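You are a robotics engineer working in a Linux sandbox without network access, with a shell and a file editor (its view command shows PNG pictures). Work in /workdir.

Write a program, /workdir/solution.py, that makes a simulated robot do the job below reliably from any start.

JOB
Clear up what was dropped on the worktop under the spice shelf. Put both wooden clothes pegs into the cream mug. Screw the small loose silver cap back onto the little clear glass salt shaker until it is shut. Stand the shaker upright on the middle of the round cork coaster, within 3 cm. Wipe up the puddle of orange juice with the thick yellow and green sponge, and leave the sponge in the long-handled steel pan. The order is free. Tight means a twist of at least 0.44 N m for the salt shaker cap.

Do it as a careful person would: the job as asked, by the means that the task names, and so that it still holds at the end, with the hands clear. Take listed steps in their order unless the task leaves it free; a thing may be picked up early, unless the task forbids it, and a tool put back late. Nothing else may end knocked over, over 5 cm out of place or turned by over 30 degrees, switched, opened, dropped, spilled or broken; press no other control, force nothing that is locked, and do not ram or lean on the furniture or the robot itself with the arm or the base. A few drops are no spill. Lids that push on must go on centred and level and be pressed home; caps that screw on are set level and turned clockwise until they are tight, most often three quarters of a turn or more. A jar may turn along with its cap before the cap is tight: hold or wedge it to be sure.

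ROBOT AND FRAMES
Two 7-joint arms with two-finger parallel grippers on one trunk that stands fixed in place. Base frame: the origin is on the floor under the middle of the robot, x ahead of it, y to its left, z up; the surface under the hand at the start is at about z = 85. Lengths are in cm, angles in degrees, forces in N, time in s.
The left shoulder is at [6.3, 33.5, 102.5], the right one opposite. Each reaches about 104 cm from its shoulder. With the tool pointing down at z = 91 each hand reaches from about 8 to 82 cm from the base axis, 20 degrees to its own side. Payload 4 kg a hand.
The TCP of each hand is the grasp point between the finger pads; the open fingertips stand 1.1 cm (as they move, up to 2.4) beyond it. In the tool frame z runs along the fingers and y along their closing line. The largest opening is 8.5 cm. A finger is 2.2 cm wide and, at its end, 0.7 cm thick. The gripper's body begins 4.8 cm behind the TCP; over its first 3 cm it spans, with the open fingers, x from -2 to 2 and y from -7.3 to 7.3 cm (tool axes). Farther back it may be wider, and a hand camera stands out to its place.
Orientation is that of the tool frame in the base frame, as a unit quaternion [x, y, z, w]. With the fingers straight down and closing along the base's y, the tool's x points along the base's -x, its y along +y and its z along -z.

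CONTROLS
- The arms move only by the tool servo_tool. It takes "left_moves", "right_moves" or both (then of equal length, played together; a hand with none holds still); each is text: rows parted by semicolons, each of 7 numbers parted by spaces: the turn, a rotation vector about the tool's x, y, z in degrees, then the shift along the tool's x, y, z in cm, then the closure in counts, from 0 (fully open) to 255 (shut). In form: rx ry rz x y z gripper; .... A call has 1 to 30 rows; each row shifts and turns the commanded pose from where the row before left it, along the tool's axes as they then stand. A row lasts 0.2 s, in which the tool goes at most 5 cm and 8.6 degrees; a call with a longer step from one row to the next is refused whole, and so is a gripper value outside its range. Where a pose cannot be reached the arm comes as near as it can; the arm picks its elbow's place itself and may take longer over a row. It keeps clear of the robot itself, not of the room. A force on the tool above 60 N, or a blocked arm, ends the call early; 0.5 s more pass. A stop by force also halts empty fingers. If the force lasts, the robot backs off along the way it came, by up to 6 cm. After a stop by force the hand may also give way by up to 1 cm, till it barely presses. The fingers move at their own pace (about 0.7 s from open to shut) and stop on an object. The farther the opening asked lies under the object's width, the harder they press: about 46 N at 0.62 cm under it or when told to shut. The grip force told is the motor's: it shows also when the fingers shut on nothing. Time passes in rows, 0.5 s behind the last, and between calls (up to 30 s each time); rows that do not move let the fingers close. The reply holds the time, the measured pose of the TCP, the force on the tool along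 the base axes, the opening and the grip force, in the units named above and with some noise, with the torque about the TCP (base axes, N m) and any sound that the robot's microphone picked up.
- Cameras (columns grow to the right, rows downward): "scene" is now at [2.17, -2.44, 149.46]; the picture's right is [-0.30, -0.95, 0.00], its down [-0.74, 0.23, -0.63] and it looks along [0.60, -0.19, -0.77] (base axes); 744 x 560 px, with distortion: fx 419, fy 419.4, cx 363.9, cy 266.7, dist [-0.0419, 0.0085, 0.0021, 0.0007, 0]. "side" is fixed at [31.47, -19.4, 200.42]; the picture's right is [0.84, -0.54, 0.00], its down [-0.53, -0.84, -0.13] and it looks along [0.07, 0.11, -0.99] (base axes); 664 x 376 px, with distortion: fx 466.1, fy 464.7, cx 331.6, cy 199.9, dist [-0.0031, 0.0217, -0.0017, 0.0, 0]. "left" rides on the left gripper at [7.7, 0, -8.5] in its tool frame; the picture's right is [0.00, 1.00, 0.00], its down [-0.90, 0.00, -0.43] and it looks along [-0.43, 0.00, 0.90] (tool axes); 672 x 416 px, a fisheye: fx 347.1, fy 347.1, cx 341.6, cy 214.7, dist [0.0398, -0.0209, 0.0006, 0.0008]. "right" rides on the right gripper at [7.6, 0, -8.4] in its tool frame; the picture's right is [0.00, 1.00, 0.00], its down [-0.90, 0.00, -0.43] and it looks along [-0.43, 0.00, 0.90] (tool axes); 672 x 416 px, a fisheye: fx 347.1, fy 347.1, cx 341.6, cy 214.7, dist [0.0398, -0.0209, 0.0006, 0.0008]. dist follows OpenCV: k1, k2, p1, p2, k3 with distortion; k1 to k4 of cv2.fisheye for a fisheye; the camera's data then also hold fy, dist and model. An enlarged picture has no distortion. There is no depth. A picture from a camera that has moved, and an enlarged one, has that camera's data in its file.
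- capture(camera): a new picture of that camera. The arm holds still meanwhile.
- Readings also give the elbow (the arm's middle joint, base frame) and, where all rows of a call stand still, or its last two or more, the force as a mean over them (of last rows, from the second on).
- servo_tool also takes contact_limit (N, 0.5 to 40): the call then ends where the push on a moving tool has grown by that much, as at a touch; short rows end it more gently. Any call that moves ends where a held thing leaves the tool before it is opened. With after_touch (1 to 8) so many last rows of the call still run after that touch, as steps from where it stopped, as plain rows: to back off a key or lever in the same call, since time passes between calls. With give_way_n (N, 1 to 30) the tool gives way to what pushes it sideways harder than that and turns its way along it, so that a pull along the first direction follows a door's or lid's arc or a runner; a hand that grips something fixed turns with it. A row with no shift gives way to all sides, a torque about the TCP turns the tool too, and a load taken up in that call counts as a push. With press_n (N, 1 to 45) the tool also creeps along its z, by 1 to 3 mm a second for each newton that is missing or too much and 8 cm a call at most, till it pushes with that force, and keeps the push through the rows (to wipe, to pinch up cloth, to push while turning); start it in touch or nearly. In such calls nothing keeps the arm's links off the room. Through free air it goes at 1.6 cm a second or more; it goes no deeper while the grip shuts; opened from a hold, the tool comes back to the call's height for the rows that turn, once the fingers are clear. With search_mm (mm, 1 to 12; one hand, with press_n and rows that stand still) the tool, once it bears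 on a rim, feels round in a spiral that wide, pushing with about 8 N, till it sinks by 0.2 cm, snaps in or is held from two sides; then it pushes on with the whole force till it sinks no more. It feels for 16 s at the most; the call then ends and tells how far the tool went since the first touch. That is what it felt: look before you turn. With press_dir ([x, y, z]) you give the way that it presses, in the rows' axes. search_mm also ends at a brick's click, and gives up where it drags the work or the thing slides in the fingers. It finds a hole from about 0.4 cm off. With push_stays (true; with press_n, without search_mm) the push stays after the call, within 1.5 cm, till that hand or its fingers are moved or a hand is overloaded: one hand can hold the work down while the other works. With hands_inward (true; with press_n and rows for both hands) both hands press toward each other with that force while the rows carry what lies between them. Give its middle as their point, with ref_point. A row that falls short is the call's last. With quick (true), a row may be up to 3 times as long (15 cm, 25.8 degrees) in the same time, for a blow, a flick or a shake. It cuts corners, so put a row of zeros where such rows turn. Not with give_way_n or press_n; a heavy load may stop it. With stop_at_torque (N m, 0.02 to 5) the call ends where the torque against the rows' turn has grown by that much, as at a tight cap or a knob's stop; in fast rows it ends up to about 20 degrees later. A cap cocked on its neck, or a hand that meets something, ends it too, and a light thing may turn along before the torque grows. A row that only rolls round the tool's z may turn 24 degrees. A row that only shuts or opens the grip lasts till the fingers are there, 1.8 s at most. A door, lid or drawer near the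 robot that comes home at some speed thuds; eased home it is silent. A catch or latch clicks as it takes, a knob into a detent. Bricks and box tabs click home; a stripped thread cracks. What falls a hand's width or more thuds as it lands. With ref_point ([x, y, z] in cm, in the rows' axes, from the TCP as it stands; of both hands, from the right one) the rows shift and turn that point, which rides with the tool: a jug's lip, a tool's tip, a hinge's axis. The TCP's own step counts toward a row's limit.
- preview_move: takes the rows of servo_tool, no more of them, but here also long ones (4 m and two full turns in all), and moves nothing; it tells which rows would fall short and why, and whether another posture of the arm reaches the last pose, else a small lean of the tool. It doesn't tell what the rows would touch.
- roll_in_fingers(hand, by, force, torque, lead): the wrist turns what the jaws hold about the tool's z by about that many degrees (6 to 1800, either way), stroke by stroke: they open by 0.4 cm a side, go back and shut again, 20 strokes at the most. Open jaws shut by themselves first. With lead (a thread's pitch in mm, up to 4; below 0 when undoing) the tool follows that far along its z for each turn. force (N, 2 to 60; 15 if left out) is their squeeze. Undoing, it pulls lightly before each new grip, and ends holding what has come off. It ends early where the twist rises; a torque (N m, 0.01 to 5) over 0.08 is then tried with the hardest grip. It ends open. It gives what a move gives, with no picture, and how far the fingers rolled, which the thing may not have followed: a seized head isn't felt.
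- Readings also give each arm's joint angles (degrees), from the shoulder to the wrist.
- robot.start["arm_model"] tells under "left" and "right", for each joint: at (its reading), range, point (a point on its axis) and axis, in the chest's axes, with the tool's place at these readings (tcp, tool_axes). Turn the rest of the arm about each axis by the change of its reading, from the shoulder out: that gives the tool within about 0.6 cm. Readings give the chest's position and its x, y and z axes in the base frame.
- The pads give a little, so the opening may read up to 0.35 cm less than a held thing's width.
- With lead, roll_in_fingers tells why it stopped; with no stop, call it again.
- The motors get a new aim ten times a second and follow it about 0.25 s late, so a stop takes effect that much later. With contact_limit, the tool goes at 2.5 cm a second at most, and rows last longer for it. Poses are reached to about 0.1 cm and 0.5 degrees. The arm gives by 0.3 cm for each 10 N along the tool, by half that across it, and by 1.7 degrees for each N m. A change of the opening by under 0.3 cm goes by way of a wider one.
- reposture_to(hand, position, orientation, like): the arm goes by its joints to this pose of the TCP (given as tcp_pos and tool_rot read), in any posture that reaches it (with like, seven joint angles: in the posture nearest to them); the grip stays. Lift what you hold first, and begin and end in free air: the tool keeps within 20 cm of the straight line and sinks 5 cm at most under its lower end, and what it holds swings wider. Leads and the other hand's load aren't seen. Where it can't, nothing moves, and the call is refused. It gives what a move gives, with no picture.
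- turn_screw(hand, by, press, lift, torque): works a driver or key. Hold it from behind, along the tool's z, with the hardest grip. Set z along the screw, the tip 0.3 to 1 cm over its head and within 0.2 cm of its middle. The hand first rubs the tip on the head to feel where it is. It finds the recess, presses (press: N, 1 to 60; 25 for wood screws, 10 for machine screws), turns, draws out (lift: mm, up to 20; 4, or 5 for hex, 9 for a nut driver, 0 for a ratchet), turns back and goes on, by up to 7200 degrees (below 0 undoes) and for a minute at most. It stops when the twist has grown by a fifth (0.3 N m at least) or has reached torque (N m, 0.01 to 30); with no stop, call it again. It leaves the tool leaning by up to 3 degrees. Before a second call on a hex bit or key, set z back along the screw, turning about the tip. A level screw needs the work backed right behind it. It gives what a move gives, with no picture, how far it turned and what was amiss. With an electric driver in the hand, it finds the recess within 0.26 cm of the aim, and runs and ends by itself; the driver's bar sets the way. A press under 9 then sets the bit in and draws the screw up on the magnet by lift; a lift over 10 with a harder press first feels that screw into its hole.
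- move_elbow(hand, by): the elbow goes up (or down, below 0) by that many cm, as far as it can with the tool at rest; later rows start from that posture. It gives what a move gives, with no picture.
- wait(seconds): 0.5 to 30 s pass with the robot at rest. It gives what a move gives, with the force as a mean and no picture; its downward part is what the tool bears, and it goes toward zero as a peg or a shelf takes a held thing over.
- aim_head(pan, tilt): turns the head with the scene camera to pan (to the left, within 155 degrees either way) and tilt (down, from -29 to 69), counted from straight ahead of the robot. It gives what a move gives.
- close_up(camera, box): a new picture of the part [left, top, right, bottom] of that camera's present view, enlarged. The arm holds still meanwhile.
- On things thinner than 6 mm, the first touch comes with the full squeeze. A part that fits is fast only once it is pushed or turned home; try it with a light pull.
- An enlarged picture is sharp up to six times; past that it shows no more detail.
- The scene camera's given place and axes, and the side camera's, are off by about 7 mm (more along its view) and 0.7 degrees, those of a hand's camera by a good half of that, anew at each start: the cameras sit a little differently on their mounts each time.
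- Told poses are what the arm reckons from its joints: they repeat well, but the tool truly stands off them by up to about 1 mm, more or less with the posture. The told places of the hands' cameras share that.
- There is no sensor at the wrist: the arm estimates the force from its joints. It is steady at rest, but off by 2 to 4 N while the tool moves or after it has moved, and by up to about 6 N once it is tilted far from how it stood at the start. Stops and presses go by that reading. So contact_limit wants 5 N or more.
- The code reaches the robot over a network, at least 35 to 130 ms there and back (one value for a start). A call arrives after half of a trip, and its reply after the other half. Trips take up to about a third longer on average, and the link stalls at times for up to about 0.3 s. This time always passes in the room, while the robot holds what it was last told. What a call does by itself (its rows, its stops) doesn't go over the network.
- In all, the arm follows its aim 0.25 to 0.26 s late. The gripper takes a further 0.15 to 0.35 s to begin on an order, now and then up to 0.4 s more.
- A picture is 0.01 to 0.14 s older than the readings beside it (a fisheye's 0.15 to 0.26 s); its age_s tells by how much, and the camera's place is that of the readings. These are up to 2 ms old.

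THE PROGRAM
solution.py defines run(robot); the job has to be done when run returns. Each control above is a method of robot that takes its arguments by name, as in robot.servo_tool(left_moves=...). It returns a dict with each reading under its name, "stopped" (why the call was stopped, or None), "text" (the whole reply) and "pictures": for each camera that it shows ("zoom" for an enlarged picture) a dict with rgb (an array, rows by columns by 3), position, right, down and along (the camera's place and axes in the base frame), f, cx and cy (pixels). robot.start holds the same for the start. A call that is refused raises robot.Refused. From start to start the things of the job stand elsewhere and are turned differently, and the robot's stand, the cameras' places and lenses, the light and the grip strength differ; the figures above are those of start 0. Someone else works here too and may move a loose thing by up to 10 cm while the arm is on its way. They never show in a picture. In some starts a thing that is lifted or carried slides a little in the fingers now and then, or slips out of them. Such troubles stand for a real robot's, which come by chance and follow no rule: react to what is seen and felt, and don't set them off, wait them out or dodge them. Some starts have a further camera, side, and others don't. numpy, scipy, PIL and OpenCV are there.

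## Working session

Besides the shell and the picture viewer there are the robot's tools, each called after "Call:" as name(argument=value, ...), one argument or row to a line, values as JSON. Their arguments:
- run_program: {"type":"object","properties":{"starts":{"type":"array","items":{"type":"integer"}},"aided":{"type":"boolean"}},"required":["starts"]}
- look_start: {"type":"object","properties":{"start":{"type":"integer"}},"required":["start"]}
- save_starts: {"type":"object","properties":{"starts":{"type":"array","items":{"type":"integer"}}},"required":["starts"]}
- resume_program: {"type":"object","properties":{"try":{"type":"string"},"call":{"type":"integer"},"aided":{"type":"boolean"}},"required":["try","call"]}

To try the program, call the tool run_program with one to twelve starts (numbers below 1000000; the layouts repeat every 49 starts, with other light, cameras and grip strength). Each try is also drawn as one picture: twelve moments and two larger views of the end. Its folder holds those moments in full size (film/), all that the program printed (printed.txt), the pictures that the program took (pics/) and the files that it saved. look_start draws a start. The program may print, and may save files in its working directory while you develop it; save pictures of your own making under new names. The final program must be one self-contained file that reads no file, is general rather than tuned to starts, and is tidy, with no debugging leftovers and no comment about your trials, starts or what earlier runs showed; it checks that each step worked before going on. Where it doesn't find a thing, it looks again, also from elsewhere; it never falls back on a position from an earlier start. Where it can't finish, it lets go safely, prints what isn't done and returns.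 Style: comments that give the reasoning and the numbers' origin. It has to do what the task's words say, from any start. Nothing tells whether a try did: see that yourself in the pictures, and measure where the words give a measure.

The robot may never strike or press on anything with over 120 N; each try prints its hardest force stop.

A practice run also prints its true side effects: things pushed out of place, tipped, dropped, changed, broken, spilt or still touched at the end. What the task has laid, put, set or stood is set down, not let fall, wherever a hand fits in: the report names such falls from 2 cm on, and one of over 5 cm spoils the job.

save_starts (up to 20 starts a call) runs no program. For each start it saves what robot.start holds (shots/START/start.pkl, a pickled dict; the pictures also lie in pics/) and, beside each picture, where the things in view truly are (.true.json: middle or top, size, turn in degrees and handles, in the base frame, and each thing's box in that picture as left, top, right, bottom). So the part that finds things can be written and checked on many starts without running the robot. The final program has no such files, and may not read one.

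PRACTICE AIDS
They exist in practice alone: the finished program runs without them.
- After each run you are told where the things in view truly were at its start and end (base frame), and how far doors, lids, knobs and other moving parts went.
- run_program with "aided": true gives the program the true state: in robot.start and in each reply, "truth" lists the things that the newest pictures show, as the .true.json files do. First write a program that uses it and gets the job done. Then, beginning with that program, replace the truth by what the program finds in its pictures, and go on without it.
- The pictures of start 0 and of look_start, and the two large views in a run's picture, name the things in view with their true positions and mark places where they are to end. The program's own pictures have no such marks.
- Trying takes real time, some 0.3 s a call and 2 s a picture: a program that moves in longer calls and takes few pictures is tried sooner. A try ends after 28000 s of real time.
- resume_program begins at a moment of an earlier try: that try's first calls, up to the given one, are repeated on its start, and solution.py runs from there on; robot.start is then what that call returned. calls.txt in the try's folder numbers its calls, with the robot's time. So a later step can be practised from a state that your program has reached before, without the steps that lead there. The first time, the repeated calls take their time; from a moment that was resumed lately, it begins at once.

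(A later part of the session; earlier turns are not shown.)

```bash
cd /workdir; cat src/80_hands* 
```

```text
# ---------------------------------------------------------------------------
# Picking up and setting down
# ---------------------------------------------------------------------------

class NoWay(Trouble):
    """No safe move was found, and nothing has been disturbed; another step may make room."""


@dataclass
class Hold:
    """A thing as it stands, and the pose in which a hand takes it."""
    solid: Solid
    pose: np.ndarray
    width: float

    @property
    def load(self):
        spheres = self.solid.filling()
        return np.c_[(spheres[:, :3] - self.pose[:3]) @ axes_of(self.pose), spheres[:, 3]]

    def level(self, xy, bottom, turns):
        """The poses that hold the thing as it stood, but at a new place and turned."""
        turn = rotation(np.outer(turns, UP))[:, :2, :2]
        return np.c_[xy + turn @ (self.pose[:2] - self.solid.xy), np.full(len(turn), self.pose[2] + bottom - self.solid.bottom),
                     turn @ self.pose[3:5], self.pose[5] + turns]


@dataclass
class Grip:
    """How the fingers take a kind of thing; all are openings in cm."""
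    approach: tuple  # on the way in: the usual one, then one for tight places
    asked: float
    held: tuple      # the readings between which the thing is in the hand
    release: float


# A peg reads 1.3, or 0.85 where its tails are pinched.  The sponge is only squashed
# to 3.9, at which it pushes back with 6 N.  The pads give by up to 0.35.
GRIPS = {"peg": Grip((3.2, 2.3), 0.0, (0.5, 1.7), 2.5), "cap": Grip((5.4, 4.7), 0.0, (3.2, 3.9), 5.0),
         "shaker": Grip((6.6, 5.4), 0.0, (3.3, 4.5), 5.6), "sponge": Grip((8.2, 7.2), 3.9, (3.5, 4.5), 8.2)}
TURNS = np.arange(0.0, 360, 15)
GUARD = 9  # N; a push that ends a careful move.  The reading's own error is up to 6.


def options(rows):
    """Columns of arrays from rows of values."""
    return [np.array(column, float) for column in zip(*rows)]


def peg_grips(peg):
    """(pose, hover, cost) rows.  A peg taken by its end, with the fingers leaning
    along it, can be lowered upright into the mug, where the hand doesn't fit."""
    for end, lean, inward, camera, steep in itertools.product((0, 180), (45, 30, 15, 0), (0, 1.3, 2.6), (0, 180), (0, 1)):
        towards = peg.yaw + end
        # The pad's lowest corner comes just over the worktop, so far from the end that the pad covers it.
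        corner = [1.1 if camera else -1.1, 0, tip_reach(1.3)]
        spot = np.r_[peg.xy - (3.7 - 0.02 * lean - inward) * heading(towards), peg.bottom + 0.15]
        pose = placed(make_pose(peg.xy, 0, towards + camera, lean, towards), corner, spot)
        hover = shifted(backed(pose, 2.0 if steep else 6.0), z=6.0 if steep else 1.5)
        yield pose, hover, (45 - lean) / 45 + inward / 2 + 0.5 * steep + camera / 180


def sponge_grips(sponge):
    """Across its width, with the pads' lowest corner 1.3 cm over its underside,
    so that they stay off the worktop in wiping."""
    for end, lean, camera in itertools.product((0, 180), (0, 15, 30, 45), (0, 180)):
        towards = sponge.yaw + end
        corner = [1.1 if camera else -1.1, 0, tip_reach(3.9)]
        spot = np.r_[sponge.xy - (1.1 - lean / 45) * heading(towards), sponge.bottom + 1.3 - lean / 150]
        pose = placed(make_pose(sponge.xy, 0, towards + camera, lean, towards), corner, spot)
        yield pose, shifted(backed(pose, 4.0), z=3.0 + (sponge.bottom > TABLE) * 3), lean / 45 + camera / 180 * (lean > 0)


def cap_grips(cap):
    """From straight above, since the wrist is to turn the cap about its own axis."""
    for yaw in TURNS:
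        pose = make_pose(cap.xy, cap.bottom + CAP_GRIP, yaw)
        yield pose, shifted(pose, z=6.5), 0.0


def shaker_grips(shaker):
    """By the body, with the middle of the pads 4.6 cm over the foot."""
    for yaw, lean in itertools.product(TURNS, (0, 20, 40, 60)):
        pose = placed(make_pose(shaker.xy, 0, yaw, lean), [0, 0, 0.8], np.r_[shaker.xy, shaker.bottom + 4.6])
        yield pose, shifted(backed(pose, 7.0), z=2.0), abs(lean - 30) / 40


CAP_GRIP = 2.55  # the TCP's height over the cap's lower edge, with the fingertips just short of that edge
GRIP_POSES = {"peg": peg_grips, "sponge": sponge_grips, "cap": cap_grips, "shaker": shaker_grips}


def favouring(costs, plan):
    """Costs that keep to an earlier plan's option unless another is clearly better."""
    return costs - 2.0 * (np.arange(len(costs)) == (plan.option if plan else -1))


class Hands:
    """Takes and sets down things, with a look before and a check after."""

    def __init__(self, motion, eyes):
        self.motion, self.eyes = motion, eyes
        self.holds = {}

    def approach(self, plan, replan, target):
        """Goes to a plan's first pose, looks, and plans anew, until the hand waits
        at the right place: the target may be moved while the arm is on its way."""
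        hand = plan.hand
        for _ in range(5):
            self.carry(hand, plan.route)
            self.eyes.check(hand, target)
            plan = replan(plan)
            if plan is None:
                raise Trouble(f"the {hand} hand finds no way to the {target} any more")
            if steps_between(self.motion.pose(hand), plan.poses[0], 1.5, 15) < 1:
                self.carry(hand, plan.poses[0])
                return plan
        raise Trouble(f"the {hand} hand does not settle at the {target}")

    def holding(self, hand):
        hold = self.holds[hand]
        low, high = GRIPS[kind_of(hold.solid.name)].held
        return low < self.motion.opening(hand) < high and self.motion.reading[hand + "_gripper_force"] > 1.5

    def carry(self, hand, waypoints, speed=3.0, **limits):
        """A move that must get to its end, with the load still in the hand."""
        stopped = self.motion.follow(hand, waypoints, speed, **limits)
        self.keep_hold(hand)
        if stopped:
            raise Trouble(f"the {hand} hand was stopped: {stopped}")

    def keep_hold(self, hand):
        if hand in self.holds and not self.holding(hand):
            raise Trouble(f"the {self.forget(hand).solid.name} is not in the {hand} hand")

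    def forget(self, hand):
        self.motion.load[hand] = NO_LOAD
        return self.holds.pop(hand)

    def feel_to(self, hand, pose, slack, limit=GUARD):
        """Goes slowly to a pose; a touch may end the move so much before it."""
        stopped = self.motion.follow(hand, pose, 0.5, contact_limit=limit)
        self.keep_hold(hand)
        if np.linalg.norm(self.motion.pose(hand)[:3] - pose[:3]) > slack:
            raise Trouble(f"the {hand} hand met something on its way in: {stopped}")

    # -- picking up --------------------------------------------------------

    def plan_pick(self, name, onward, hands=HANDS, earlier=None):
        """The plan for the grip that is best together with what is to follow.
        onward(plan, hold) gives the cost of the rest, which is infinite if it can't be done."""
        solid, grip = self.eyes.thing(name), GRIPS[kind_of(name)]
        poses, hovers, base_costs = options(GRIP_POSES[kind_of(name)](solid))
        touching, best = (name, "worktop", "pad", "coaster"), (np.inf, None)
        for opening in grip.approach:
            legs = [Leg(hovers, opening), Leg(poses, opening, touching=touching),
                    *(Leg(shifted(poses, z=z), grip.held[1], None, touching, (name,)) for z in (0, 1.5))]
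            for hand in hands:
                costs = favouring(base_costs, earlier)
                for _ in range(12):
                    plan = self.motion.plan(hand, legs, costs)
                    if plan is None or plan.cost + 2 > best[0]:
                        break
                    total = plan.cost + onward(plan, Hold(solid, plan.poses[1], grip.held[1]))
                    if total < best[0]:
                        best = total, plan
                    costs[np.abs(poses - poses[plan.option]).max(1) < 0.01] = np.inf
                    if earlier and best[1]:
                        break
            if best[1]:
                break
        return best[1]

    def pick(self, name, onward, hands=HANDS):
        """Returns the hand that has taken the thing."""
        plan = self.plan_pick(name, onward, hands)
        if plan is None:
            raise NoWay(f"no hand has a way to take the {name}")
        hand, grip = plan.hand, GRIPS[kind_of(name)]
        self.motion.set_fingers(hand, plan.opening)
        plan = self.approach(plan, partial(self.plan_pick, name, onward, [hand]), name)
        if abs(self.motion.opening(hand) - plan.opening) > 0.3:
            self.motion.set_fingers(hand, plan.opening)
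        self.feel_to(hand, plan.poses[1], 0.5)
        width = self.motion.set_fingers(hand, grip.asked)
        self.holds[hand] = Hold(self.eyes.things[name], self.motion.pose(hand), width)
        self.keep_hold(hand)
        del self.eyes.things[name]
        self.motion.load[hand] = self.holds[hand].load
        self.carry(hand, plan.poses[-1], 1.0)
        return hand

    # -- setting down ------------------------------------------------------

    def plan_drop(self, hand, hold, ways, touching, after=None, earlier=None):
        """A plan over (pose, hover, retreat, cost) options of where to let go."""
        poses, hovers, retreats, costs = ways
        taken, release = (hold.solid.name,), GRIPS[kind_of(hold.solid.name)].release
        legs = [Leg(hovers, hold.width, hold.load, ("worktop",), taken), Leg(poses, hold.width, hold.load, touching, taken),
                Leg(poses, release, None, touching, taken), Leg(retreats, release, None, touching, taken)]
        return self.motion.plan(hand, legs, favouring(costs, earlier), after)

    def onward(self, ways, touching):
        """For pick(): the cost of setting the thing down afterwards."""
        def cost(plan, hold):
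            rest = self.plan_drop(plan.hand, hold, ways(hold), touching, after=plan)
            return rest.cost if rest else np.inf
        return cost

    def drop(self, hand, ways, touching, target, slack):
        """Sets the load down by the best of ways(hold), in or on a target that is
        looked at on the way and again before the fingers open."""
        hold = self.holds[hand]

        def replan(earlier=None):
            return self.plan_drop(hand, hold, ways(hold), touching, earlier=earlier)

        for _ in range(3):
            plan = replan()
            if plan is None:
                raise Trouble(f"there is no way to set the {hold.solid.name} down")
            plan = self.approach(plan, replan, target)
            self.feel_to(hand, plan.poses[1], slack)
            if target is None or not self.eyes.has_left(target, hand):
                self.let_go(hand)
                self.carry(hand, plan.poses[-1], 2.0)
                return plan
            self.carry(hand, plan.poses[0], 2.0)
        raise Trouble(f"the {target} does not stay in its place")

    def let_go(self, hand):
        self.motion.set_fingers(hand, GRIPS[kind_of(self.forget(hand).solid.name)].release)

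    @staticmethod
    def standing(xy, bottom, hold):
        """Ways to stand a thing at a place, as it stood before."""
        poses = hold.level(xy, bottom, TURNS)
        return poses, shifted(poses, z=1.6), shifted(backed(poses, 6.0), z=2.0), np.zeros(len(poses))

    def stand(self, hand, xy, bottom, target=None):
        solid = self.holds[hand].solid
        self.drop(hand, partial(self.standing, xy, bottom), ("worktop", "coaster"), target, 1.2)
        self.eyes.things[solid.name] = solid.at(xy, bottom)
```

```bash
cd /workdir; cat src/85_job*; cat dev/spy.py; ls runs dev tmp
```

```text
# ---------------------------------------------------------------------------
# The job
# ---------------------------------------------------------------------------

MUG_FLOOR = TABLE + 0.7
TIGHT = 0.44                   # N m, from the task
SEATED = TABLE + 7.1 + CAP_GRIP  # the TCP's height when the cap has sunk 0.7 cm over the neck, onto its thread


class Job:
    ATTEMPTS = 5  # for each step

    def __init__(self, robot):
        self.motion = Motion(robot)
        self.eyes = Eyes(self.motion)
        self.hands = Hands(self.motion, self.eyes)
        self.pegs_in_mug = 0
        self.tight = False

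    # -- the pegs ----------------------------------------------------------

    def into_mug(self, hold):
        """Ways to lower a peg into the mug: as upright and as deep as the hand allows."""
        mug, load = self.eyes.thing("mug"), hold.load[:, :3]
        middle, tip = load.mean(0), load[np.argmax(np.linalg.norm(load, axis=1))]
        # The lean that would hang the peg straight down; its sign tells the camera's side.
        upright = -bearing([tip[2] - middle[2], tip[0] - middle[0]])
        rows = []
        for yaw, tilt in itertools.product(TURNS, (0, 15, 30, 45)):
            pose = make_pose(mug.xy, 0, yaw, upright - np.sign(upright) * tilt)
            axes = axes_of(pose)
            for aside, fall in itertools.product((0, -0.8, 0.8), (1.0, 1.8, 3.0, 4.4)):
                place = np.r_[mug.xy + aside * heading(yaw) - (axes @ middle)[:2], MUG_FLOOR + fall + 0.5 - (axes @ tip)[2]]
                rows.append((np.r_[place, pose[3:]], mug.top + 1.8 - MUG_FLOOR - fall, 2 * fall + tilt / 30 + abs(aside) / 2))
        poses, rises, costs = options(rows)
        hovers = poses + np.outer(rises, np.r_[UP, 0, 0, 0])
        return poses, hovers, poses + np.outer(0.7 * rises, np.r_[UP, 0, 0, 0]), costs

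    def put_peg_away(self, name):
        self.eyes.thing("mug")
        hand = self.hands.pick(name, self.hands.onward(self.into_mug, ()))
        # The second peg may come to rest on the first, a little higher up.
        self.hands.drop(hand, self.into_mug, (), "mug", 3.5)
        self.pegs_in_mug += 1

    # -- the juice and the sponge ------------------------------------------

    def into_pan(self, hold):
        """Ways to lay the sponge in the pan: as low as the open fingers' knuckles clear its rim."""
        gaps = (0.4, 0.9, 1.4, 1.9)
        poses = np.vstack([hold.level(self.eyes.thing("pan").xy, PAN_FLOOR + gap, TURNS) for gap in gaps])
        return poses, shifted(poses, z=7.8), shifted(poses, z=6.0), 4 * np.repeat(gaps, len(TURNS))

    def plan_wipe(self, hand, hold, after=None, earlier=None):
        """A round of two strokes over the wet places, with the sponge's broad side
        ahead.  The sponge's middle goes past the juice's edge where there is room."""
        rounds, costs = [], []
        for turn, (past, cost) in itertools.product(TURNS, ((1.5, 0), (0, 2), (-1.5, 4))):
            frame = np.array([heading(hold.solid.yaw + turn), heading(hold.solid.yaw + turn + 90)])
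            spread = self.eyes.juice @ frame.T
            centre, half = (spread.max(0) + spread.min(0)) / 2, np.ptp(spread, axis=0) / 2
            lane, stroke = np.clip(half[0] - 2.5, 0.5, 3.5), max(half[1] + past, 2.0)
            corners = (centre + [(-lane, -stroke), (-lane, stroke), (lane, stroke), (lane, -stroke)]) @ frame
            rounds.append([hold.level(xy, TABLE, np.array([turn]))[0] for xy in corners])
            costs.append(cost)
        rounds = np.array(rounds).transpose(1, 0, 2)
        above = shifted(rounds[0], z=4.0)
        legs = [Leg(poses, hold.width, hold.load, ("worktop",), ("sponge",), 0.6) for poses in (above, *rounds, rounds[0], above)]
        return self.motion.plan(hand, legs, favouring(np.array(costs, float), earlier), after)

    def wipe(self, hand):
        """Wipes until the pictures show the place dry, and then it is dry."""
        hold, motion = self.hands.holds[hand], self.motion
        for _ in range(5):
            plan = self.plan_wipe(hand, hold)
            if plan is None:
                raise Trouble("there is no way to wipe the juice")
            plan = self.hands.approach(plan, lambda earlier: self.plan_wipe(hand, hold, earlier=earlier), None)
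            # The force reading is off by a few newtons, which shows while the sponge is in the air.
            push = float(np.clip(7 + motion.reading[hand + "_contact_force"][2], 3, 13))
            motion.follow(hand, shifted(plan.poses[1], z=-0.6), 0.5, contact_limit=6)
            for _ in range(3):
                corners = plan.poses[2:-1].copy()
                corners[:, 2] = motion.pose(hand)[2]
                self.hands.carry(hand, corners, 1.5, press_n=push, press_dir=(-UP @ motion.tool(hand)[1]).tolist())
            self.hands.carry(hand, plan.poses[-1], 1.5)
            self.look_for_juice(hand)
            if not len(self.eyes.juice):
                return
        raise Trouble("the juice is still there after wiping")

    def look_for_juice(self, hand):
        """Takes the sponge aside until the head or the hand's camera sees all of the wiped place."""
        hold, puddle = self.hands.holds[hand], self.eyes.puddle
        here = self.motion.pose(hand)
        poses = [hold.level(puddle + distance * heading(here[5] + angle), TABLE + 6, np.array([here[5] - hold.pose[5]]))[0]
                 for distance in (10, 13) for angle in (180, 135, -135, 90, -90)]
        self.motion.travel(hand, poses, np.tile([0, 1, 1, 3, 3], 2))
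        self.hands.keep_hold(hand)
        scene = self.eyes.look("scene")
        self.eyes.find_juice([self.eyes.look(hand), self.eyes.zoom(scene, np.r_[puddle, TABLE], 16)])

    def wipe_up(self):
        def onward(plan, hold):
            wiping = self.plan_wipe(plan.hand, hold, plan) if len(self.eyes.juice) else replace(plan, cost=0)
            return wiping.cost + self.hands.onward(self.into_pan, ())(wiping, hold) if wiping else np.inf

        if self.eyes.puddle is None:
            raise Trouble("the juice has not been found")
        self.eyes.thing("pan")
        hand = self.hands.pick("sponge", onward)
        if len(self.eyes.juice):
            self.wipe(hand)
        hold = self.hands.holds[hand]
        plan = self.hands.drop(hand, self.into_pan, (), "pan", 2.0)
        sponge = replace(hold.solid, yaw=hold.solid.yaw + plan.poses[1][5] - hold.pose[5])
        self.eyes.things["sponge"] = sponge.at(self.eyes.things["pan"].xy, PAN_FLOOR)

    # -- the shaker --------------------------------------------------------

    def plan_holder(self, hand, xy, costs, ignoring=()):
        """The hand that holds the shaker comes almost level, with the pads' tips past
        its axis, which keeps that hand's camera out of the upper hand's way."""
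        poses = np.array([placed(make_pose(xy, 0, yaw, lean), [0, 0, 1.0], np.r_[xy, TABLE + height])
                          for yaw in TURNS for lean, height in ((75, 3.3), (80, 3.7))])
        legs = [Leg(shifted(backed(poses, 6.0), z=1.0), 7.0, None, (), ignoring), Leg(poses, 7.0, None, ("shaker",), ignoring)]
        return self.motion.plan(hand, legs, costs)

    def plan_capping(self, hand, xy, load, after=None, earlier=None):
        """A plan for the upper hand (wait, seat, turn one stroke, leave), and the holder's."""
        holder, costs = other_hand(hand), np.tile([0.0, 0.5], len(TURNS))
        strokes = np.repeat([90, 60, 40], len(TURNS))
        seats = np.array([make_pose(xy, SEATED - 0.3, yaw) for yaw in np.tile(TURNS, 3)])
        ends = seats - np.outer(strokes, [0, 0, 0, 0, 0, 1])
        legs = [Leg(shifted(seats, z=4.5), 3.6, load, ("worktop",), ("cap",))]
        legs += [Leg(poses, 5.0, None, ("shaker",), ("cap",)) for poses in (seats, ends, shifted(ends, z=3.0))]
        for _ in range(8):
            holding = self.plan_holder(holder, xy, costs, ("arm", "cap"))
            if holding is None:
                break
            with self.motion.supposing(holding, 3.9):
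                plan = self.motion.plan(hand, legs, favouring((90 - strokes) / 20, earlier), after)
            if plan:
                return replace(plan, cost=plan.cost + holding.cost), holding
            costs[holding.option] = np.inf
        return None, None

    def make_room_for_capping(self):
        """Returns the hand that is to turn the cap.  Under the shelf or between other
        things two hands can't work; the shaker is then first stood somewhere better."""
        things, room, shaker = self.eyes.things, self.eyes.room, self.eyes.thing("shaker")
        spots = Grid((room.front + 10, room.back - 32), (-25, 16), 5).xy.reshape(-1, 2)
        taken = [part for solid in things.values() if solid is not shaker for part in with_handle(solid)]
        spots = [xy for xy in spots if min(solid.beside(xy) for solid in taken) > 5]
        try:
            for xy in [shaker.xy] + sorted(spots, key=lambda xy: np.linalg.norm(xy - shaker.xy)):
                things["shaker"] = shaker.at(xy, shaker.bottom)
                plans = [plan for plan, _ in (self.plan_capping(hand, xy, NO_LOAD) for hand in HANDS) if plan]
                if plans:
                    break
            else:
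                raise NoWay("there is no room to work on the shaker with both hands")
        finally:
            things["shaker"] = shaker
        if xy is not shaker.xy:
            hand = self.hands.pick("shaker", self.hands.onward(partial(Hands.standing, xy, TABLE), ("worktop",)))
            self.hands.stand(hand, xy, TABLE)
            self.eyes.park(hand)
        return [plan.hand for plan in sorted(plans, key=lambda plan: plan.cost)]

    def close_shaker(self):
        eyes, hands, motion = self.eyes, self.hands, self.motion

        def onward(plan, hold):
            rest, _ = self.plan_capping(plan.hand, eyes.thing("shaker").xy, hold.load, after=plan)
            return rest.cost if rest else np.inf

        uppers = self.make_room_for_capping()
        hand = uppers[0] if eyes.capped else hands.pick("cap", onward, uppers)
        if eyes.capped:
            motion.set_fingers(hand, 5.0)
        holder, holding = other_hand(hand), None

        def replan(earlier=None):
            nonlocal holding
            plan, holding = self.plan_capping(hand, eyes.thing("shaker").xy, motion.load[hand], earlier=earlier)
            return plan

        plan = replan()
        if plan is None:
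            raise Trouble("the hands find no way to the shaker")
        plan = hands.approach(plan, replan, "shaker")
        only = np.where(np.arange(2 * len(TURNS)) == holding.option, 0.0, np.inf)
        holding = self.plan_holder(holder, eyes.things["shaker"].xy, only)
        if holding is None:
            raise Trouble("the holding hand finds no way to the shaker")
        motion.set_fingers(holder, 7.0)
        holding = hands.approach(holding, lambda _: self.plan_holder(holder, eyes.things["shaker"].xy, only), "shaker")
        xy = self.take_hold_of_shaker(holder, holding)
        if np.linalg.norm(xy - plan.poses[1][:2]) > 1.5:
            raise Trouble("the shaker has moved from under the cap")
        wait, seat, end = (np.r_[xy, pose[2:]] for pose in plan.poses[:3])
        hands.carry(hand, wait)
        if eyes.capped:
            hands.feel_to(hand, seat, 0.5)
        else:
            self.seat_cap(hand, seat)
        self.tighten(hand, holder, end[5], seat[5])
        motion.set_fingers(hand, 5.0)
        hands.carry(hand, shifted(motion.pose(hand), z=3.5), 1.5)
        motion.set_fingers(holder, 7.0)
        hands.carry(holder, holding.poses[0], 1.5)
        eyes.park(holder)

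    def take_hold_of_shaker(self, hand, plan):
        """Returns where the shaker then stands: the fingers push it onto their middle plane."""
        self.hands.feel_to(hand, plan.poses[1], 0.5)
        low, high = GRIPS["shaker"].held
        if not low < self.motion.set_fingers(hand, 0) < high:
            raise Trouble("the shaker is not between the fingers")
        shaker, (position, axes) = self.eyes.things["shaker"], self.motion.tool(hand)
        shaker.xy = shaker.xy + axes[:2, 1] * ((position[:2] - shaker.xy) @ axes[:2, 1])
        return shaker.xy

    def seat_cap(self, hand, seat):
        """Lowers the cap onto the neck; if it comes down on the rim, feels for the way in."""
        motion = self.motion
        self.hands.feel_to(hand, shifted(seat, z=-0.3), 2.0, 6)
        if motion.pose(hand)[2] > SEATED + 0.3:
            motion.servo(hand, np.zeros((3, 6)), press_n=10, search_mm=5)
        self.hands.keep_hold(hand)
        if motion.pose(hand)[2] > SEATED + 0.3:
            self.hands.carry(hand, shifted(motion.pose(hand), z=3.0), 1.0)
            raise Trouble("the cap does not go onto the neck")
        self.hands.forget(hand)
        self.eyes.capped = True
        self.eyes.things["shaker"].top = TABLE + SHUT_HEIGHT

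    def twist(self, holder):
        """The clockwise torque on the shaker, as the holding arm feels it.  That arm is
        at rest, so that its reading is steadier than the turning arm's."""
        lever = np.r_[self.motion.pose(holder)[:2] - self.eyes.things["shaker"].xy, 0] / 100
        replies = [self.motion.call("wait", seconds=0.5) for _ in range(2)]
        return -np.mean([reply[holder + "_wrist_torque"][2] + np.cross(lever, reply[holder + "_contact_force"])[2]
                         for reply in replies])

    def tighten(self, hand, holder, end_yaw, start_yaw):
        """Turns the cap clockwise stroke by stroke, pressing it lightly onto the thread,
        until the twist is a quarter over what the task asks, or the fingers slip above that."""
        motion, turned, most, slipping = self.motion, 0.0, 0.0, 0.0
        start = np.r_[motion.pose(hand)[:2], SEATED - 0.15, 0, 0, start_yaw]
        idle = self.twist(holder)
        while turned < 720:  # three quarters of a turn is usual
            if not GRIPS["cap"].held[0] < motion.set_fingers(hand, 0) < GRIPS["cap"].held[1]:
                raise Trouble("the cap is not between the fingers")
            while (rest := motion.pose(hand)[5] - end_yaw) > 4:
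                angle = min(rest, 6.0 if most > 0.3 else 90.0)
                count = int(np.ceil(angle / 6))
                motion.servo(hand, [[0, 0, angle / count, 0, 0, 0]] * count, press_n=5, stop_at_torque=0.45)
                step = max(rest - (motion.pose(hand)[5] - end_yaw), 1.0)
                twist = self.twist(holder) - idle
                turned, most, slipping = turned + step, max(most, twist), slipping + step * (most > TIGHT)
                if most > 1.25 * TIGHT or slipping > 30:
                    self.tight = True
                    return
            motion.set_fingers(hand, 5.0)
            self.hands.carry(hand, start)
            idle = self.twist(holder)
        raise Trouble("the cap turns without getting tight")

    def stand_shaker(self):
        def ways(hold):
            coaster = self.eyes.thing("coaster")
            return Hands.standing(coaster.xy, coaster.top, hold)

        self.eyes.thing("coaster")
        hand = self.hands.pick("shaker", self.hands.onward(ways, ("worktop", "coaster")))
        shaker = self.hands.holds[hand].solid
        self.hands.drop(hand, ways, ("worktop", "coaster"), "coaster", 1.2)
        coaster = self.eyes.things["coaster"]
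        self.eyes.things["shaker"] = shaker.at(coaster.xy, coaster.top)

    # -- the whole ---------------------------------------------------------

    def open_steps(self):
        """What is still to do, as {words: action}.  Small things go first, to make room."""
        things, steps = self.eyes.things, {}
        pegs = [name for name in things if kind_of(name) == "peg"]
        self.pegs_in_mug = min(self.pegs_in_mug, 2 - len(pegs))
        for name in pegs or ["peg"] * (self.pegs_in_mug < 2):
            steps[f"put the {name} into the mug"] = partial(self.put_peg_away, name)
        if self.eyes.puddle is None or len(self.eyes.juice) or not self.eyes.sponge_in_pan():
            steps["wipe up the juice and leave the sponge in the pan"] = self.wipe_up
        shaker, coaster = things.get("shaker"), things.get("coaster")
        if not self.tight:
            steps["screw the cap onto the shaker"] = self.close_shaker
        elif not (shaker and coaster and np.linalg.norm(shaker.xy - coaster.xy) < 2):
            steps["stand the shaker on the coaster"] = self.stand_shaker
        return steps

    def clear_hands(self):
        """Puts back what the hands hold, and takes them away."""
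        for hand in list(self.hands.holds):
            solid = self.hands.holds[hand].solid
            try:
                self.hands.stand(hand, solid.xy, solid.bottom)
            except Trouble as trouble:
                print(f"Putting the {solid.name} back: {trouble}.")
        for hand in sorted(HANDS, key=lambda hand: -self.motion.pose(hand)[2]):
            if self.motion.reading[hand + "_gripper_force"] > 1.5:
                self.motion.set_fingers(hand, self.motion.opening(hand) + 1.8)
            if self.motion.pose(hand)[2] < TABLE + 11:
                self.motion.follow(hand, shifted(backed(self.motion.pose(hand), 4.0), z=1.5), 0.5, contact_limit=GUARD)

    def run(self):
        """Works the steps off, the one that has failed least first, until a fresh
        survey shows nothing left to do.  Returns what is not done."""
        failures, surveyed, disturbed = Counter(), False, True
        while failures["look"] < self.ATTEMPTS:
            step = "look"
            try:
                if disturbed:
                    self.clear_hands()
                    self.eyes.survey()
                    surveyed, disturbed = True, False
                steps = self.open_steps()
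                left = [step for step in steps if failures[step] < self.ATTEMPTS]
                if not left and surveyed:
                    break
                if not left:
                    disturbed = True
                    continue
                step = min(left, key=lambda step: failures[step])
                print(f"{self.motion.reading['t']:.0f} s: {step}.")
                steps[step]()
                surveyed = False
                step = "look"
                for hand in HANDS:
                    self.eyes.park(hand)
                self.eyes.check()
            except Trouble as trouble:
                print(f"Trouble: {trouble}.")
                failures[step] += 1
                disturbed = not isinstance(trouble, NoWay) or failures[step] % 2 == 0
        return list(self.open_steps())


def run(robot):
    left = Job(robot).run()
    print("Not done: " + "; ".join(left) + "." if left else "All done.")


import pickle as _pickle, sys as _sys, copy as _copy, time as _time
_plain_run = run


class _Spy:
    def __init__(s, robot):
        s._r, s.start, s.Refused, s._f, s._n = robot, robot.start, robot.Refused, open("log.pkl", "wb"), 0
        s._put("start", {}, robot.start)

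    def _put(s, name, args, reply):
        fr, stack, job = _sys._getframe(2), [], None
        while fr:
            stack.append(fr.f_code.co_name)
            if isinstance(fr.f_locals.get("self"), Job): job = fr.f_locals["self"]
            fr = fr.f_back
        r = dict(reply)
        r["pictures"] = {k: {a: b for a, b in p.items() if a != "rgb"} for k, p in (reply.get("pictures") or {}).items()}
        st = {}
        if job is not None and hasattr(job, "hands"):
            E = job.eyes
            st = dict(things={k: dict(vars(v)) for k, v in E.things.items()}, room=(E.room.back, E.room.side), mounts=E.mounts,
                      holds={h: dict(solid=dict(vars(v.solid)), pose=v.pose, width=v.width) for h, v in job.hands.holds.items()},
                      load=job.motion.load, juice=len(E.juice), wary=E.wary)
        _pickle.dump(dict(n=s._n, name=name, args=args, reply=r, stack=stack, state=st, cpu=_time.process_time()), s._f); s._f.flush(); s._n += 1

    def __getattr__(s, name):
        def f(**args):
            try: reply = getattr(s._r, name)(**args)
            except s.Refused as e:
                s._put(name, args, dict(refused=str(e))); raise
            s._put(name, args, reply)
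            return reply
        return f


def run(robot):
    np.set_printoptions(precision=2, suppress=True, linewidth=200)
    import builtins
    spy, n = _Spy(robot), [0]
    def say(*a):
        builtins.print("[%d]" % spy._n, *a)
        n[0] += str(a[0]).startswith("Trouble")
        if n[0] >= _LIMIT: raise SystemExit
    globals()["print"] = say
    try: _plain_run(spy)
    except SystemExit: pass
_LIMIT = 4
dev:
base.py
spy.py

runs:
003_start0
004_start0
005_start0
006_start0
007_start0
008_start0
009_start0
010_start0
011_start0
011_start20
011_start9
012_start10
012_start12
012_start16
012_start22
012_start25
012_start26
012_start3
012_start4
013_start0
013_start3
014_start0
014_start3
015_start0
016_start0
017_start0
018_start0
019_start0

tmp:
R.pkl
a.png
b.png
c.png
cam.py
collect.py
crop.py
diag.py
k.py
lib.py
log.py
m0.png
m1.png
m1.txt
m2.png
m2.txt
m3.png
m4.png
mm.py
mock.py
mont.py
o.py
t10.py
t11.py
t12.py
t13.py
t14.py
t15.py
t16.py
t17.py
t18.py
t19.py
t2.py
t20.py
t21.py
t3.py
t4.py
t5.py
t6.py
t7.py
t8.py
t9.py
tab.py
```

```bash
cd /workdir; cat solution.py | sed -n '/^def run(robot)/,$p' | head -120; cat tmp/log.py tmp/mock.py tmp/lib.py; ls runs/019_start0 runs/014_start0 | head -40
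```

```text
def run(robot):
    np.set_printoptions(precision=2, suppress=True, linewidth=200)
    M = Motion(robot); H = "right"
    M.counts = {h: 255 for h in HANDS}
    M.call("capture", camera="left")
    def T(n): return next(t for t in M.reading["truth"] if t["name"] == n)
    out = []
    def tell(w):
        s, c = T("salt shaker"), T("salt shaker cap")
        out.append("%s F%.0f d%s t%d/%d y%d" % (w, M.reading[H + "_contact_force"][2], np.round(np.subtract(c["centre"], s["centre"]) * 10).astype(int), s["tilt"], c["tilt"], wrap(c["yaw"] - s["yaw"])))
    def trial(e, u, free, th=9, d0=0.5, s=0.3):
        if free: M.set_fingers("left", 5.2)
        off = np.array(T("salt shaker cap")["centre"][:2]) - M.pose(H)[:2]
        xy = np.array(T("salt shaker")["centre"][:2]) - off + e; u = np.array(u, float)
        def at(d, z, t): return placed(np.r_[0, 0, 0, -t * u, -90.0], [0, 0, 2.5], np.r_[xy + d * u, 92.8 + z])
        M.follow(H, [at(d0, 0.8, th), at(d0, 0.0, th)], 0.3)
        M.follow(H, at(-s, -0.15, th), 0.1); tell("slid")
        M.follow(H, np.linspace(at(-s, -0.15, th), at(0, -0.55, 0), 6)[1:], 0.1); tell("level")
        M.servo(H, np.zeros((8, 6)), press_n=12); tell("press")
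        if free: M.set_fingers("left", 0)
        M.follow(H, np.r_[M.pose(H)[:2], 97.2, 0, 0, -90], 0.3); tell("up")
        M.set_fingers("left", 5.2); M.set_fingers("left", 0)
        print(free, e, " | ".join(out)); out.clear()
    for free in (1, 0):
        for e in ((0.25, 0), (-0.25, 0), (0, 0.25), (0, -0.25), (0.2, 0.2), (-0.2, -0.2)):
            trial(e, (1, 0), free)
from lib import *
class Log(list):
    def __init__(s,run):
        s.dir=glob.glob(f'/workdir/runs/{run}*')[0] if not os.path.isdir(f'/workdir/runs/{run}') else f'/workdir/runs/{run}'
        f=open(s.dir+'/log.pkl','rb')
        while True:
            try: s.append(pickle.load(f))
            except EOFError: break
        pics=sorted(p for p in glob.glob(s.dir+'/pics/*.png') if not os.path.basename(p).startswith('000'))
        want=[e for e in s if e['name'] in('capture','close_up') and 'refused' not in e['reply']]
        for e,p in zip(want,pics[-len(want):] if want else []): e['file']=p
        st=s[0]['reply']; s.arms={h:Arm(st['arm_model'][h],st['chest position'],st['chest axes']) for h in HANDS}
        R={}
        for e in s: R={**R,**e['reply']}; e['R']=R
    def motion(s,n):
        class Rb: start=s[0]['reply']
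        M=Motion(Rb); M.reading=dict(s[n]['R']); st=s[n]['state']
        if st:
            M.load=st['load']; room=Room(*st['room']); M.solids=lambda:room.solids()+[p for t in s.things(n).values() for p in with_handle(t)]
        return M
    def things(s,n): return {k:Solid(**v) for k,v in s[n]['state']['things'].items()}
    def picture(s,n):
        e=s[n]; (k,p),=e['reply']['pictures'].items(); return e['args']['camera'],{**p,'rgb':cv2.imread(e['file'])[...,::-1]}
    def eyes(s,n):
        """Eyes as they were at call n (marble reference rebuilt from the first survey)"""
        E=Eyes.__new__(Eyes); st=s[n]['state']; E.room=Room(*st['room']); E.mounts=st['mounts']; E.things=s.things(n); E.capped=False; E.juice=np.zeros((0,2)); E.puddle=None; E.wary=False
        if not hasattr(s,'marble'):
            s.marble=None; first=next(i for i,e in enumerate(s) if e['state'] and e['state']['mounts'])
            V=[s.view(i,E.mounts,E.room,None) for i in range(first) if 'file' in s[i]][1:]
            s.marble=consensus(V,E.room.grid(0.5),TABLE)
        E.marble=s.marble; E.motion=s.motion(n); return E
    def view(s,n,mounts=None,room=None,marble=0):
        if mounts is None:
            E=s.eyes(len(s)-1); mounts,room,marble=E.mounts,E.room,E.marble
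        M=s.motion(n); cam,p=s.picture(n); v=View(cam,p,np.vstack([M.body(h) for h in HANDS])+[0,0,0,0.4]); v.mount(mounts[cam]); v.balance(room.grid(0.5),marble); return v
    def line(s,n):
        e=s[n]; R=e['R']; a=e['args']; h=a.get('hand') or ('left' if 'left_moves' in a else 'right' if 'right_moves' in a else None)
        st=[x for x in e['stack'] if x not in('f','call','servo','follow','run','<module>','_put','go','<listcomp>','<genexpr>','main','view_of','look')][:3]
        o='%d %.0fs %s %s'%(n,R['t'],e['name'].replace('servo_tool','sv'),'<'.join(st))
        if h:
            M=s.motion(n); o+=' %s %s o%.2f F%s'%(h[0],M.pose(h).round(1),R[h+'_opening'],np.round(R[h+'_contact_force']))
        if 'file' in e: o+=' '+os.path.basename(e['file'])
        if e['reply'].get('stopped'): o+=' STOP '+e['reply']['stopped'][:90]
        if 'refused' in e['reply']: o+=' REFUSED '+e['reply']['refused']
        for l in e['reply'].get('text','').split('\n'):
            if 'sound' in l.lower() or 'heard' in l.lower(): o+=' ['+l[:60]+']'
        return o
    def gaps(s,n,hand):
        M=s.motion(n); B=M.body(hand); out=[]
        for so in M.solids():
            d=so.distance(B[:,:3])-B[:,3]; out.append((round(d.min(),1),so.name,int(d.argmin())-len(B)))
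        return sorted(out)[:3]
if __name__=='__main__':
    L=Log(sys.argv[1])
    for n in range(int(sys.argv[2]),min(int(sys.argv[3]),len(L))): print(L.line(n))
def rows_of(e):
    a=e['args']; h='left' if 'left_moves' in a else 'right'
    return h,np.array([r.split() for r in a[h+'_moves'].split(';')],float)
def replay(L,n,show=True):
    h,rows=rows_of(L[n]); M=L.motion(n-1); A=M.arms[h]; q=M.joints(h); p,R=M.tool(h); sp=np.vstack([hand_spheres(M.opening(h)),M.load[h]])
    for k,r in enumerate(rows):
        p=p+R@r[3:6]; R=R@rotation(r[:3]); q=A.follow(q[None],R[None],p[None],3)[0]; c,rad=A.spheres(q[None],sp)
        g=sorted((round(float((s.distance(c[0])-rad).min()),1),s.name,int((s.distance(c[0])-rad).argmin())) for s in M.solids())[:2]
        if show: print(k,pose_of(p,R).round(1),q.round(),g)
    if show: print('real',L[n]['R'][h+'_joint angles'])
    return q-L[n]['R'][h+'_joint angles']
"""Kinematic stand-in for the robot, with the eyes replaced by the saved truth: tests the planning alone."""
from lib import *
os.chdir('/workdir')
def truth(i):
    T={}
    for f in glob.glob(f'shots/{i}/pics/*.true.json'):
        for t in json.load(open(f))['things']:
            if 'centre' in t: T.setdefault(t['name'],{})[tuple(t['centre'])]=t
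            elif 'top' in t and t['name']=='coaster': T.setdefault('coaster',{})[0]=dict(centre=t['top'])
    return {k:list(v.values()) for k,v in T.items()}
class Robot:
    class Refused(Exception): pass
    def __init__(s,i):
        s.start=pickle.load(open(f'shots/{i}/start.pkl','rb')); s.r={k:v for k,v in s.start.items() if k!='pictures'}; s.r['text']=''
        s.arms={h:Arm(s.start['arm_model'][h],s.start['chest position'],s.start['chest axes']) for h in HANDS}; s.turn=0
    def set(s,h,q):
        _,_,R,p=s.arms[h].forward(q[None]); s.r[h+'_joint angles']=q.tolist(); s.r[h+'_tcp_pos']=p[0].tolist(); s.r[h+'_tool_rot']=Rotation.from_matrix(R[0]).as_quat().tolist()
    def servo_tool(s,**a):
        h='left' if 'left_moves' in a else 'right'; rows=np.array([r.split() for r in a[h+'_moves'].split(';')],float); assert len(rows)<=30
        q=np.array(s.r[h+'_joint angles']); p=np.array(s.r[h+'_tcp_pos']); R=Rotation.from_quat(s.r[h+'_tool_rot']).as_matrix()
        for r in rows:
            assert np.linalg.norm(r[3:6])<=5 and np.linalg.norm(r[:3])<=8.6
            p=p+R@r[3:6]; R=R@rotation(r[:3]); q=s.arms[h].follow(q[None],R[None],p[None],3)[0]
            if s.arms[h].slack(q)<0: sys.modules['lib'].print('  LIMIT',h,q.round())
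            if 'stop_at_torque' in a: s.turn+=r[2]
        s.set(h,q); o=FULL_OPENING*(1-rows[-1,6]/255); f=0
        if abs(o-s.r[h+'_opening'])>0.05 and s.r[h+'_gripper_force']<1 or o>s.r[h+'_opening']+0.05:
            near=min(s.job.eyes.things.values(),key=lambda t:t.beside(p),default=None)
            if near and near.beside(p)<3 and p[2]<near.top+4 and kind_of(near.name) in GRIPS:
                w={'peg':1.3,'cap':3.64,'shaker':3.88 if p[2]<93 else 3.64,'sponge':3.95}[kind_of(near.name)]
                if o<w: o,f=w,40
            s.r[h+'_opening'],s.r[h+'_gripper_force']=o,f
        for k in HANDS: s.r[k+'_wrist_torque']=[0,0,-0.7*(s.turn>270)]
        if 'press_dir' in a: s.wiped=True
        s.r['t']+=0.2*len(rows)+0.6; s.r['stopped']=None; return dict(s.r)
    def wait(s,seconds): return dict(s.r)
    def reposture_to(s,hand,position,orientation,like): s.set(hand,np.array(like)); return dict(s.r)
def setup(i):
    T=truth(i); r=Robot(i); job=Job(r); r.job=job; E=job.eyes; r.wiped=False
    E.room=Room(min((85,90,100),key=lambda b:abs(b-E.room.back)),min((-49.5,-54.6,-59.7),key=lambda b:abs(b-E.room.side)))
    def put(n,xy,yaw=0): E.things[n]=replace(SHAPES[kind_of(n)],name=n,xy=np.array(xy[:2],float),yaw=yaw)
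    def survey():
        for h in HANDS: E.park(h)
        if E.wary:
            for n,k in(('cap','salt shaker cap'),('coaster','coaster'),('mug','mug'),('pan','milk pan'),('shaker','salt shaker'),('sponge','sponge'),('pad','scouring pad'),('carton','long life milk carton'),('bottle','sunflower oil bottle')):
                if k not in T:
                    d={'coaster':[36,E.room.side+9],'bottle':[E.room.back-7.5,E.room.side+69.7],'carton':[E.room.back-10,E.room.side+38],'cap':[32,1],'pad':[30,14]}[n]; put(n,d); continue
                t=T[k][0]; c=np.array(t['centre'][:2]); yaw=t.get('yaw',0) if n in('mug','pan','pad') else 0
                if n=='mug': c=c-1.9*heading(yaw)
                if n=='pan': c=c-7.3*heading(yaw)
                if n=='sponge':
                    C=np.array(t['corners']); e=max((C[1]-C[0],C[2]-C[1]),key=np.linalg.norm); yaw=bearing(e)
                put(n,c,yaw)
            for k,t in enumerate(T['clothes peg']): put('peg %d'%(k+1),t['centre'],t['yaw'])
            E.puddle=np.array([E.room.back-22.3,E.room.side+54]); E.juice=E.puddle+3.4*heading(np.arange(0,360,10)).T
        E.wary=False
    E.survey=survey; E.check=lambda *a:None; E.has_left=lambda *a:False; E.look=E.zoom=lambda *a:None
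    def fj(v): E.juice=np.zeros((0,2))
    E.find_juice=fj
    return job,r
def mock(i):
    job,r=setup(i)
    H=job.hands; pk,dr=H.pick,H.drop
    def pick(n,*a):
        h=pk(n,*a); p=H.holds[h].pose; log.append('%s %s L%.0f y%.0f'%(n,h[0],np.linalg.norm(p[3:5]),p[5])); return h
    def drop(h,*a):
        hold=H.holds[h]; pl=dr(h,*a); p=pl.poses[1]; z=(hold.load[:,:3]@axes_of(p).T+p[:3])[:,2].min()-hold.load[0,3]
        log[-1]+=' ->L%.0f y%.0f z%.1f'%(np.linalg.norm(p[3:5]),p[5],z); return pl
    tg=job.tighten
    def tighten(h,ho,e,s): log.append('hold y%.0f top %.0f..%.0f'%(job.motion.pose(ho)[5],s,e)); tg(h,ho,e,s)
    H.pick,H.drop,job.tighten=pick,drop,tighten; log=[]
    import builtins,lib; P=builtins.print
    lib.print=lambda *a:(log.append('!!'+str(a)) if 'Trouble' in str(a[0]) or 'LIMIT' in str(a[0]) or 'Putting' in str(a[0]) else None)
    t=time.time(); left=job.run(); lib.print=P
    print(i,left,'%.0fs/%.0fs'%(r.r['t'],time.time()-t),' | '.join(log),flush=True)
if __name__=='__main__':
    for i in sys.argv[1:]: mock(int(i))
import pickle,time,glob,json,sys,os
sys.path.insert(0,'/workdir/tmp')
for f in sorted(glob.glob('/workdir/src/[0-9]*.py')): exec(compile(open(f).read(),f,'exec'))
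def start_views(i):
    s=pickle.load(open(f'/workdir/shots/{i}/start.pkl','rb'))
    sp=[]
    for h in HANDS:
        A=Arm(s['arm_model'][h],s['chest position'],s['chest axes'])
        c,r=A.spheres(np.array([s[h+'_joint angles']]),hand_spheres(8.53)); sp.append(np.c_[c[0],r])
    sp=np.vstack(sp)
    return s,{k:View(k,p,sp) for k,p in s['pictures'].items()}
def show(img,gain=1.5): return np.clip(img*gain,0,255).astype(np.uint8)[::-1,::-1]
def save(f,img): cv2.imwrite(f,np.ascontiguousarray(img[...,::-1]) if img.ndim==3 else img)
def tile(ims,cols):
    ims=[np.dstack([i]*3) if i.ndim==2 else i for i in ims]
    h=max(i.shape[0] for i in ims); w=max(i.shape[1] for i in ims)
    ims=[np.pad(i,((0,h-i.shape[0]+2),(0,w-i.shape[1]+2),(0,0))) for i in ims]
    while len(ims)%cols: ims.append(np.zeros_like(ims[0]))
    return np.vstack([np.hstack(ims[k:k+cols]) for k in range(0,len(ims),cols)])
def load(run):
    D=pickle.load(open(f'/workdir/runs/{run}/data.pkl','rb'))
    for d in D: d['view']=View(d['cam'],d['pic'],d['spheres']+[0,0,0,0.4])
    return D
def true_things(D):
    T={}
    for d in D:
        for t in d['truth']:
            if 'centre' in t:
                L=T.setdefault(t['name'],[])
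                if not any(np.linalg.norm(np.array(o['centre'])-t['centre'])<0.3 for o in L): L.append(t)
    return T
def crop(v,P,half,size=200,gain=None):
    u=v.project(np.array(P,float)); w=half*v.sharpness(P); s=size/(2*w)
    M=np.array([[s,0,size/2-s*u[0]],[0,s,size/2-s*u[1]]])
    im=cv2.warpAffine(v.rgb,M,(size,size),flags=cv2.INTER_CUBIC)
    g=gain or 110/max(im.mean(),10)
    return np.clip(im*min(g,4),0,255).astype(np.uint8)
def visible(v,P):
    return v.sample(np.array(P,float)[None,None])[1][0,0]
def prepared(run):
    D=load(run); room=Room.measure([d['view'] for d in D[:3]])
    S=[d['view'] for d in D if d['tag'] in('survey','scenezoom','park') or (d['tag']=='start' and d['cam']!='scene')]
    m=calibrate(S,room)
    for d in D:
        if not any(d['view'] is v for v in S): d['view'].mount(m[d['cam']])
    return D,S,Room.measure(S),m
RUNS=sorted(os.path.basename(os.path.dirname(f)) for f in glob.glob('/workdir/runs/01[12]*/data.pkl'))
def cached(run):
    D=load(run); f=f'/workdir/runs/{run}/cal.pkl'
    if not os.path.exists(f):
        D,S,room,m=prepared(run); pickle.dump(([(d['view'].position,d['view'].axes) for d in D],room.back,room.side),open(f,'wb'))
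    P,b,s=pickle.load(open(f,'rb'))
    for d,(p,a) in zip(D,P): d['view'].position,d['view'].axes=p,a
    return D,Room(b,s)
def centres(T):
    o={}
    for n,k in(('cap','salt shaker cap'),('coaster','coaster'),('mug','mug'),('pan','milk pan'),('shaker','salt shaker'),('sponge','sponge')):
        t=T[k][0]; c=np.array(t['centre'][:2])
        if n=='mug': c=c-1.9*heading(t['yaw'])
        if n=='pan': c=c-7.3*heading(t['yaw'])
        o[n]=(c,t.get('yaw',0) if n!='sponge' else bearing(np.array(t['corners'][1])-t['corners'][0]))
    return o
np.set_printoptions(precision=2,suppress=True,linewidth=170)
def balanced(run):
    D,room=cached(run); S=[d['view'] for d in D if d['tag'] in('survey','scenezoom')]
    g=room.grid(0.5)
    for v in S: v.balance(g)
    ref=consensus(S,g,TABLE)
    for d in D: d['view'].balance(g,ref)
    return D,S,room
def opaque(S,room,pegs=True):
    g=room.grid(0.2); found=[]
    for n in('carton','bottle','pad','coaster','sponge','mug','pan','cap')+(('peg','peg') if pegs else ()):
        kn=[replace(f,half=(f.half[0]+10,f.half[1]+1),xy=f.xy+[10,0],wall=0) if f.name in('carton','bottle') else replace(f,wall=0) for f in found]
        if n=='peg': kn.append(Solid('j',np.array([room.back-22.3,room.side+54]),86,radius=4))
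        sc,s=search(n,S,g,known=kn); sc2,s=refine(s,S,known=kn); found.append(s)
    return found
def opaque_cached(run,S,room):
    f=f'/workdir/runs/{run}/opq.pkl'
    if not os.path.exists(f): pickle.dump([vars(s) for s in opaque(S,room)],open(f,'wb'))
    return [Solid(**d) for d in pickle.load(open(f,'rb'))]
def opaque(S,room,pegs=True):
    g=room.grid(0.2); found=[]
    for n in('carton','bottle','pad','coaster','sponge','mug','pan','cap')+(('peg 1','peg 2') if pegs else ()):
        kn=[replace(f,half=(f.half[0]+10,f.half[1]+1),xy=f.xy+[10,0],wall=0) if f.name in('carton','bottle') else replace(f,wall=0) for f in found]
        if 'peg' in n: kn.append(Solid('j',np.array([room.back-22.3,room.side+54]),86,radius=4))
        sc,s=search(n,S,g,kn); sc2,s=search_near(s,S,0.8,kn)
        if n in HANDLES: s.yaw=handle_bearing(s,S)[1]
        found.append(s)
    return found
runs/014_start0:
calls.txt
film
film.png
log.pkl
pics
printed.txt
solution.py

runs/019_start0:
calls.txt
film
film.png
pics
printed.txt
solution.py
```

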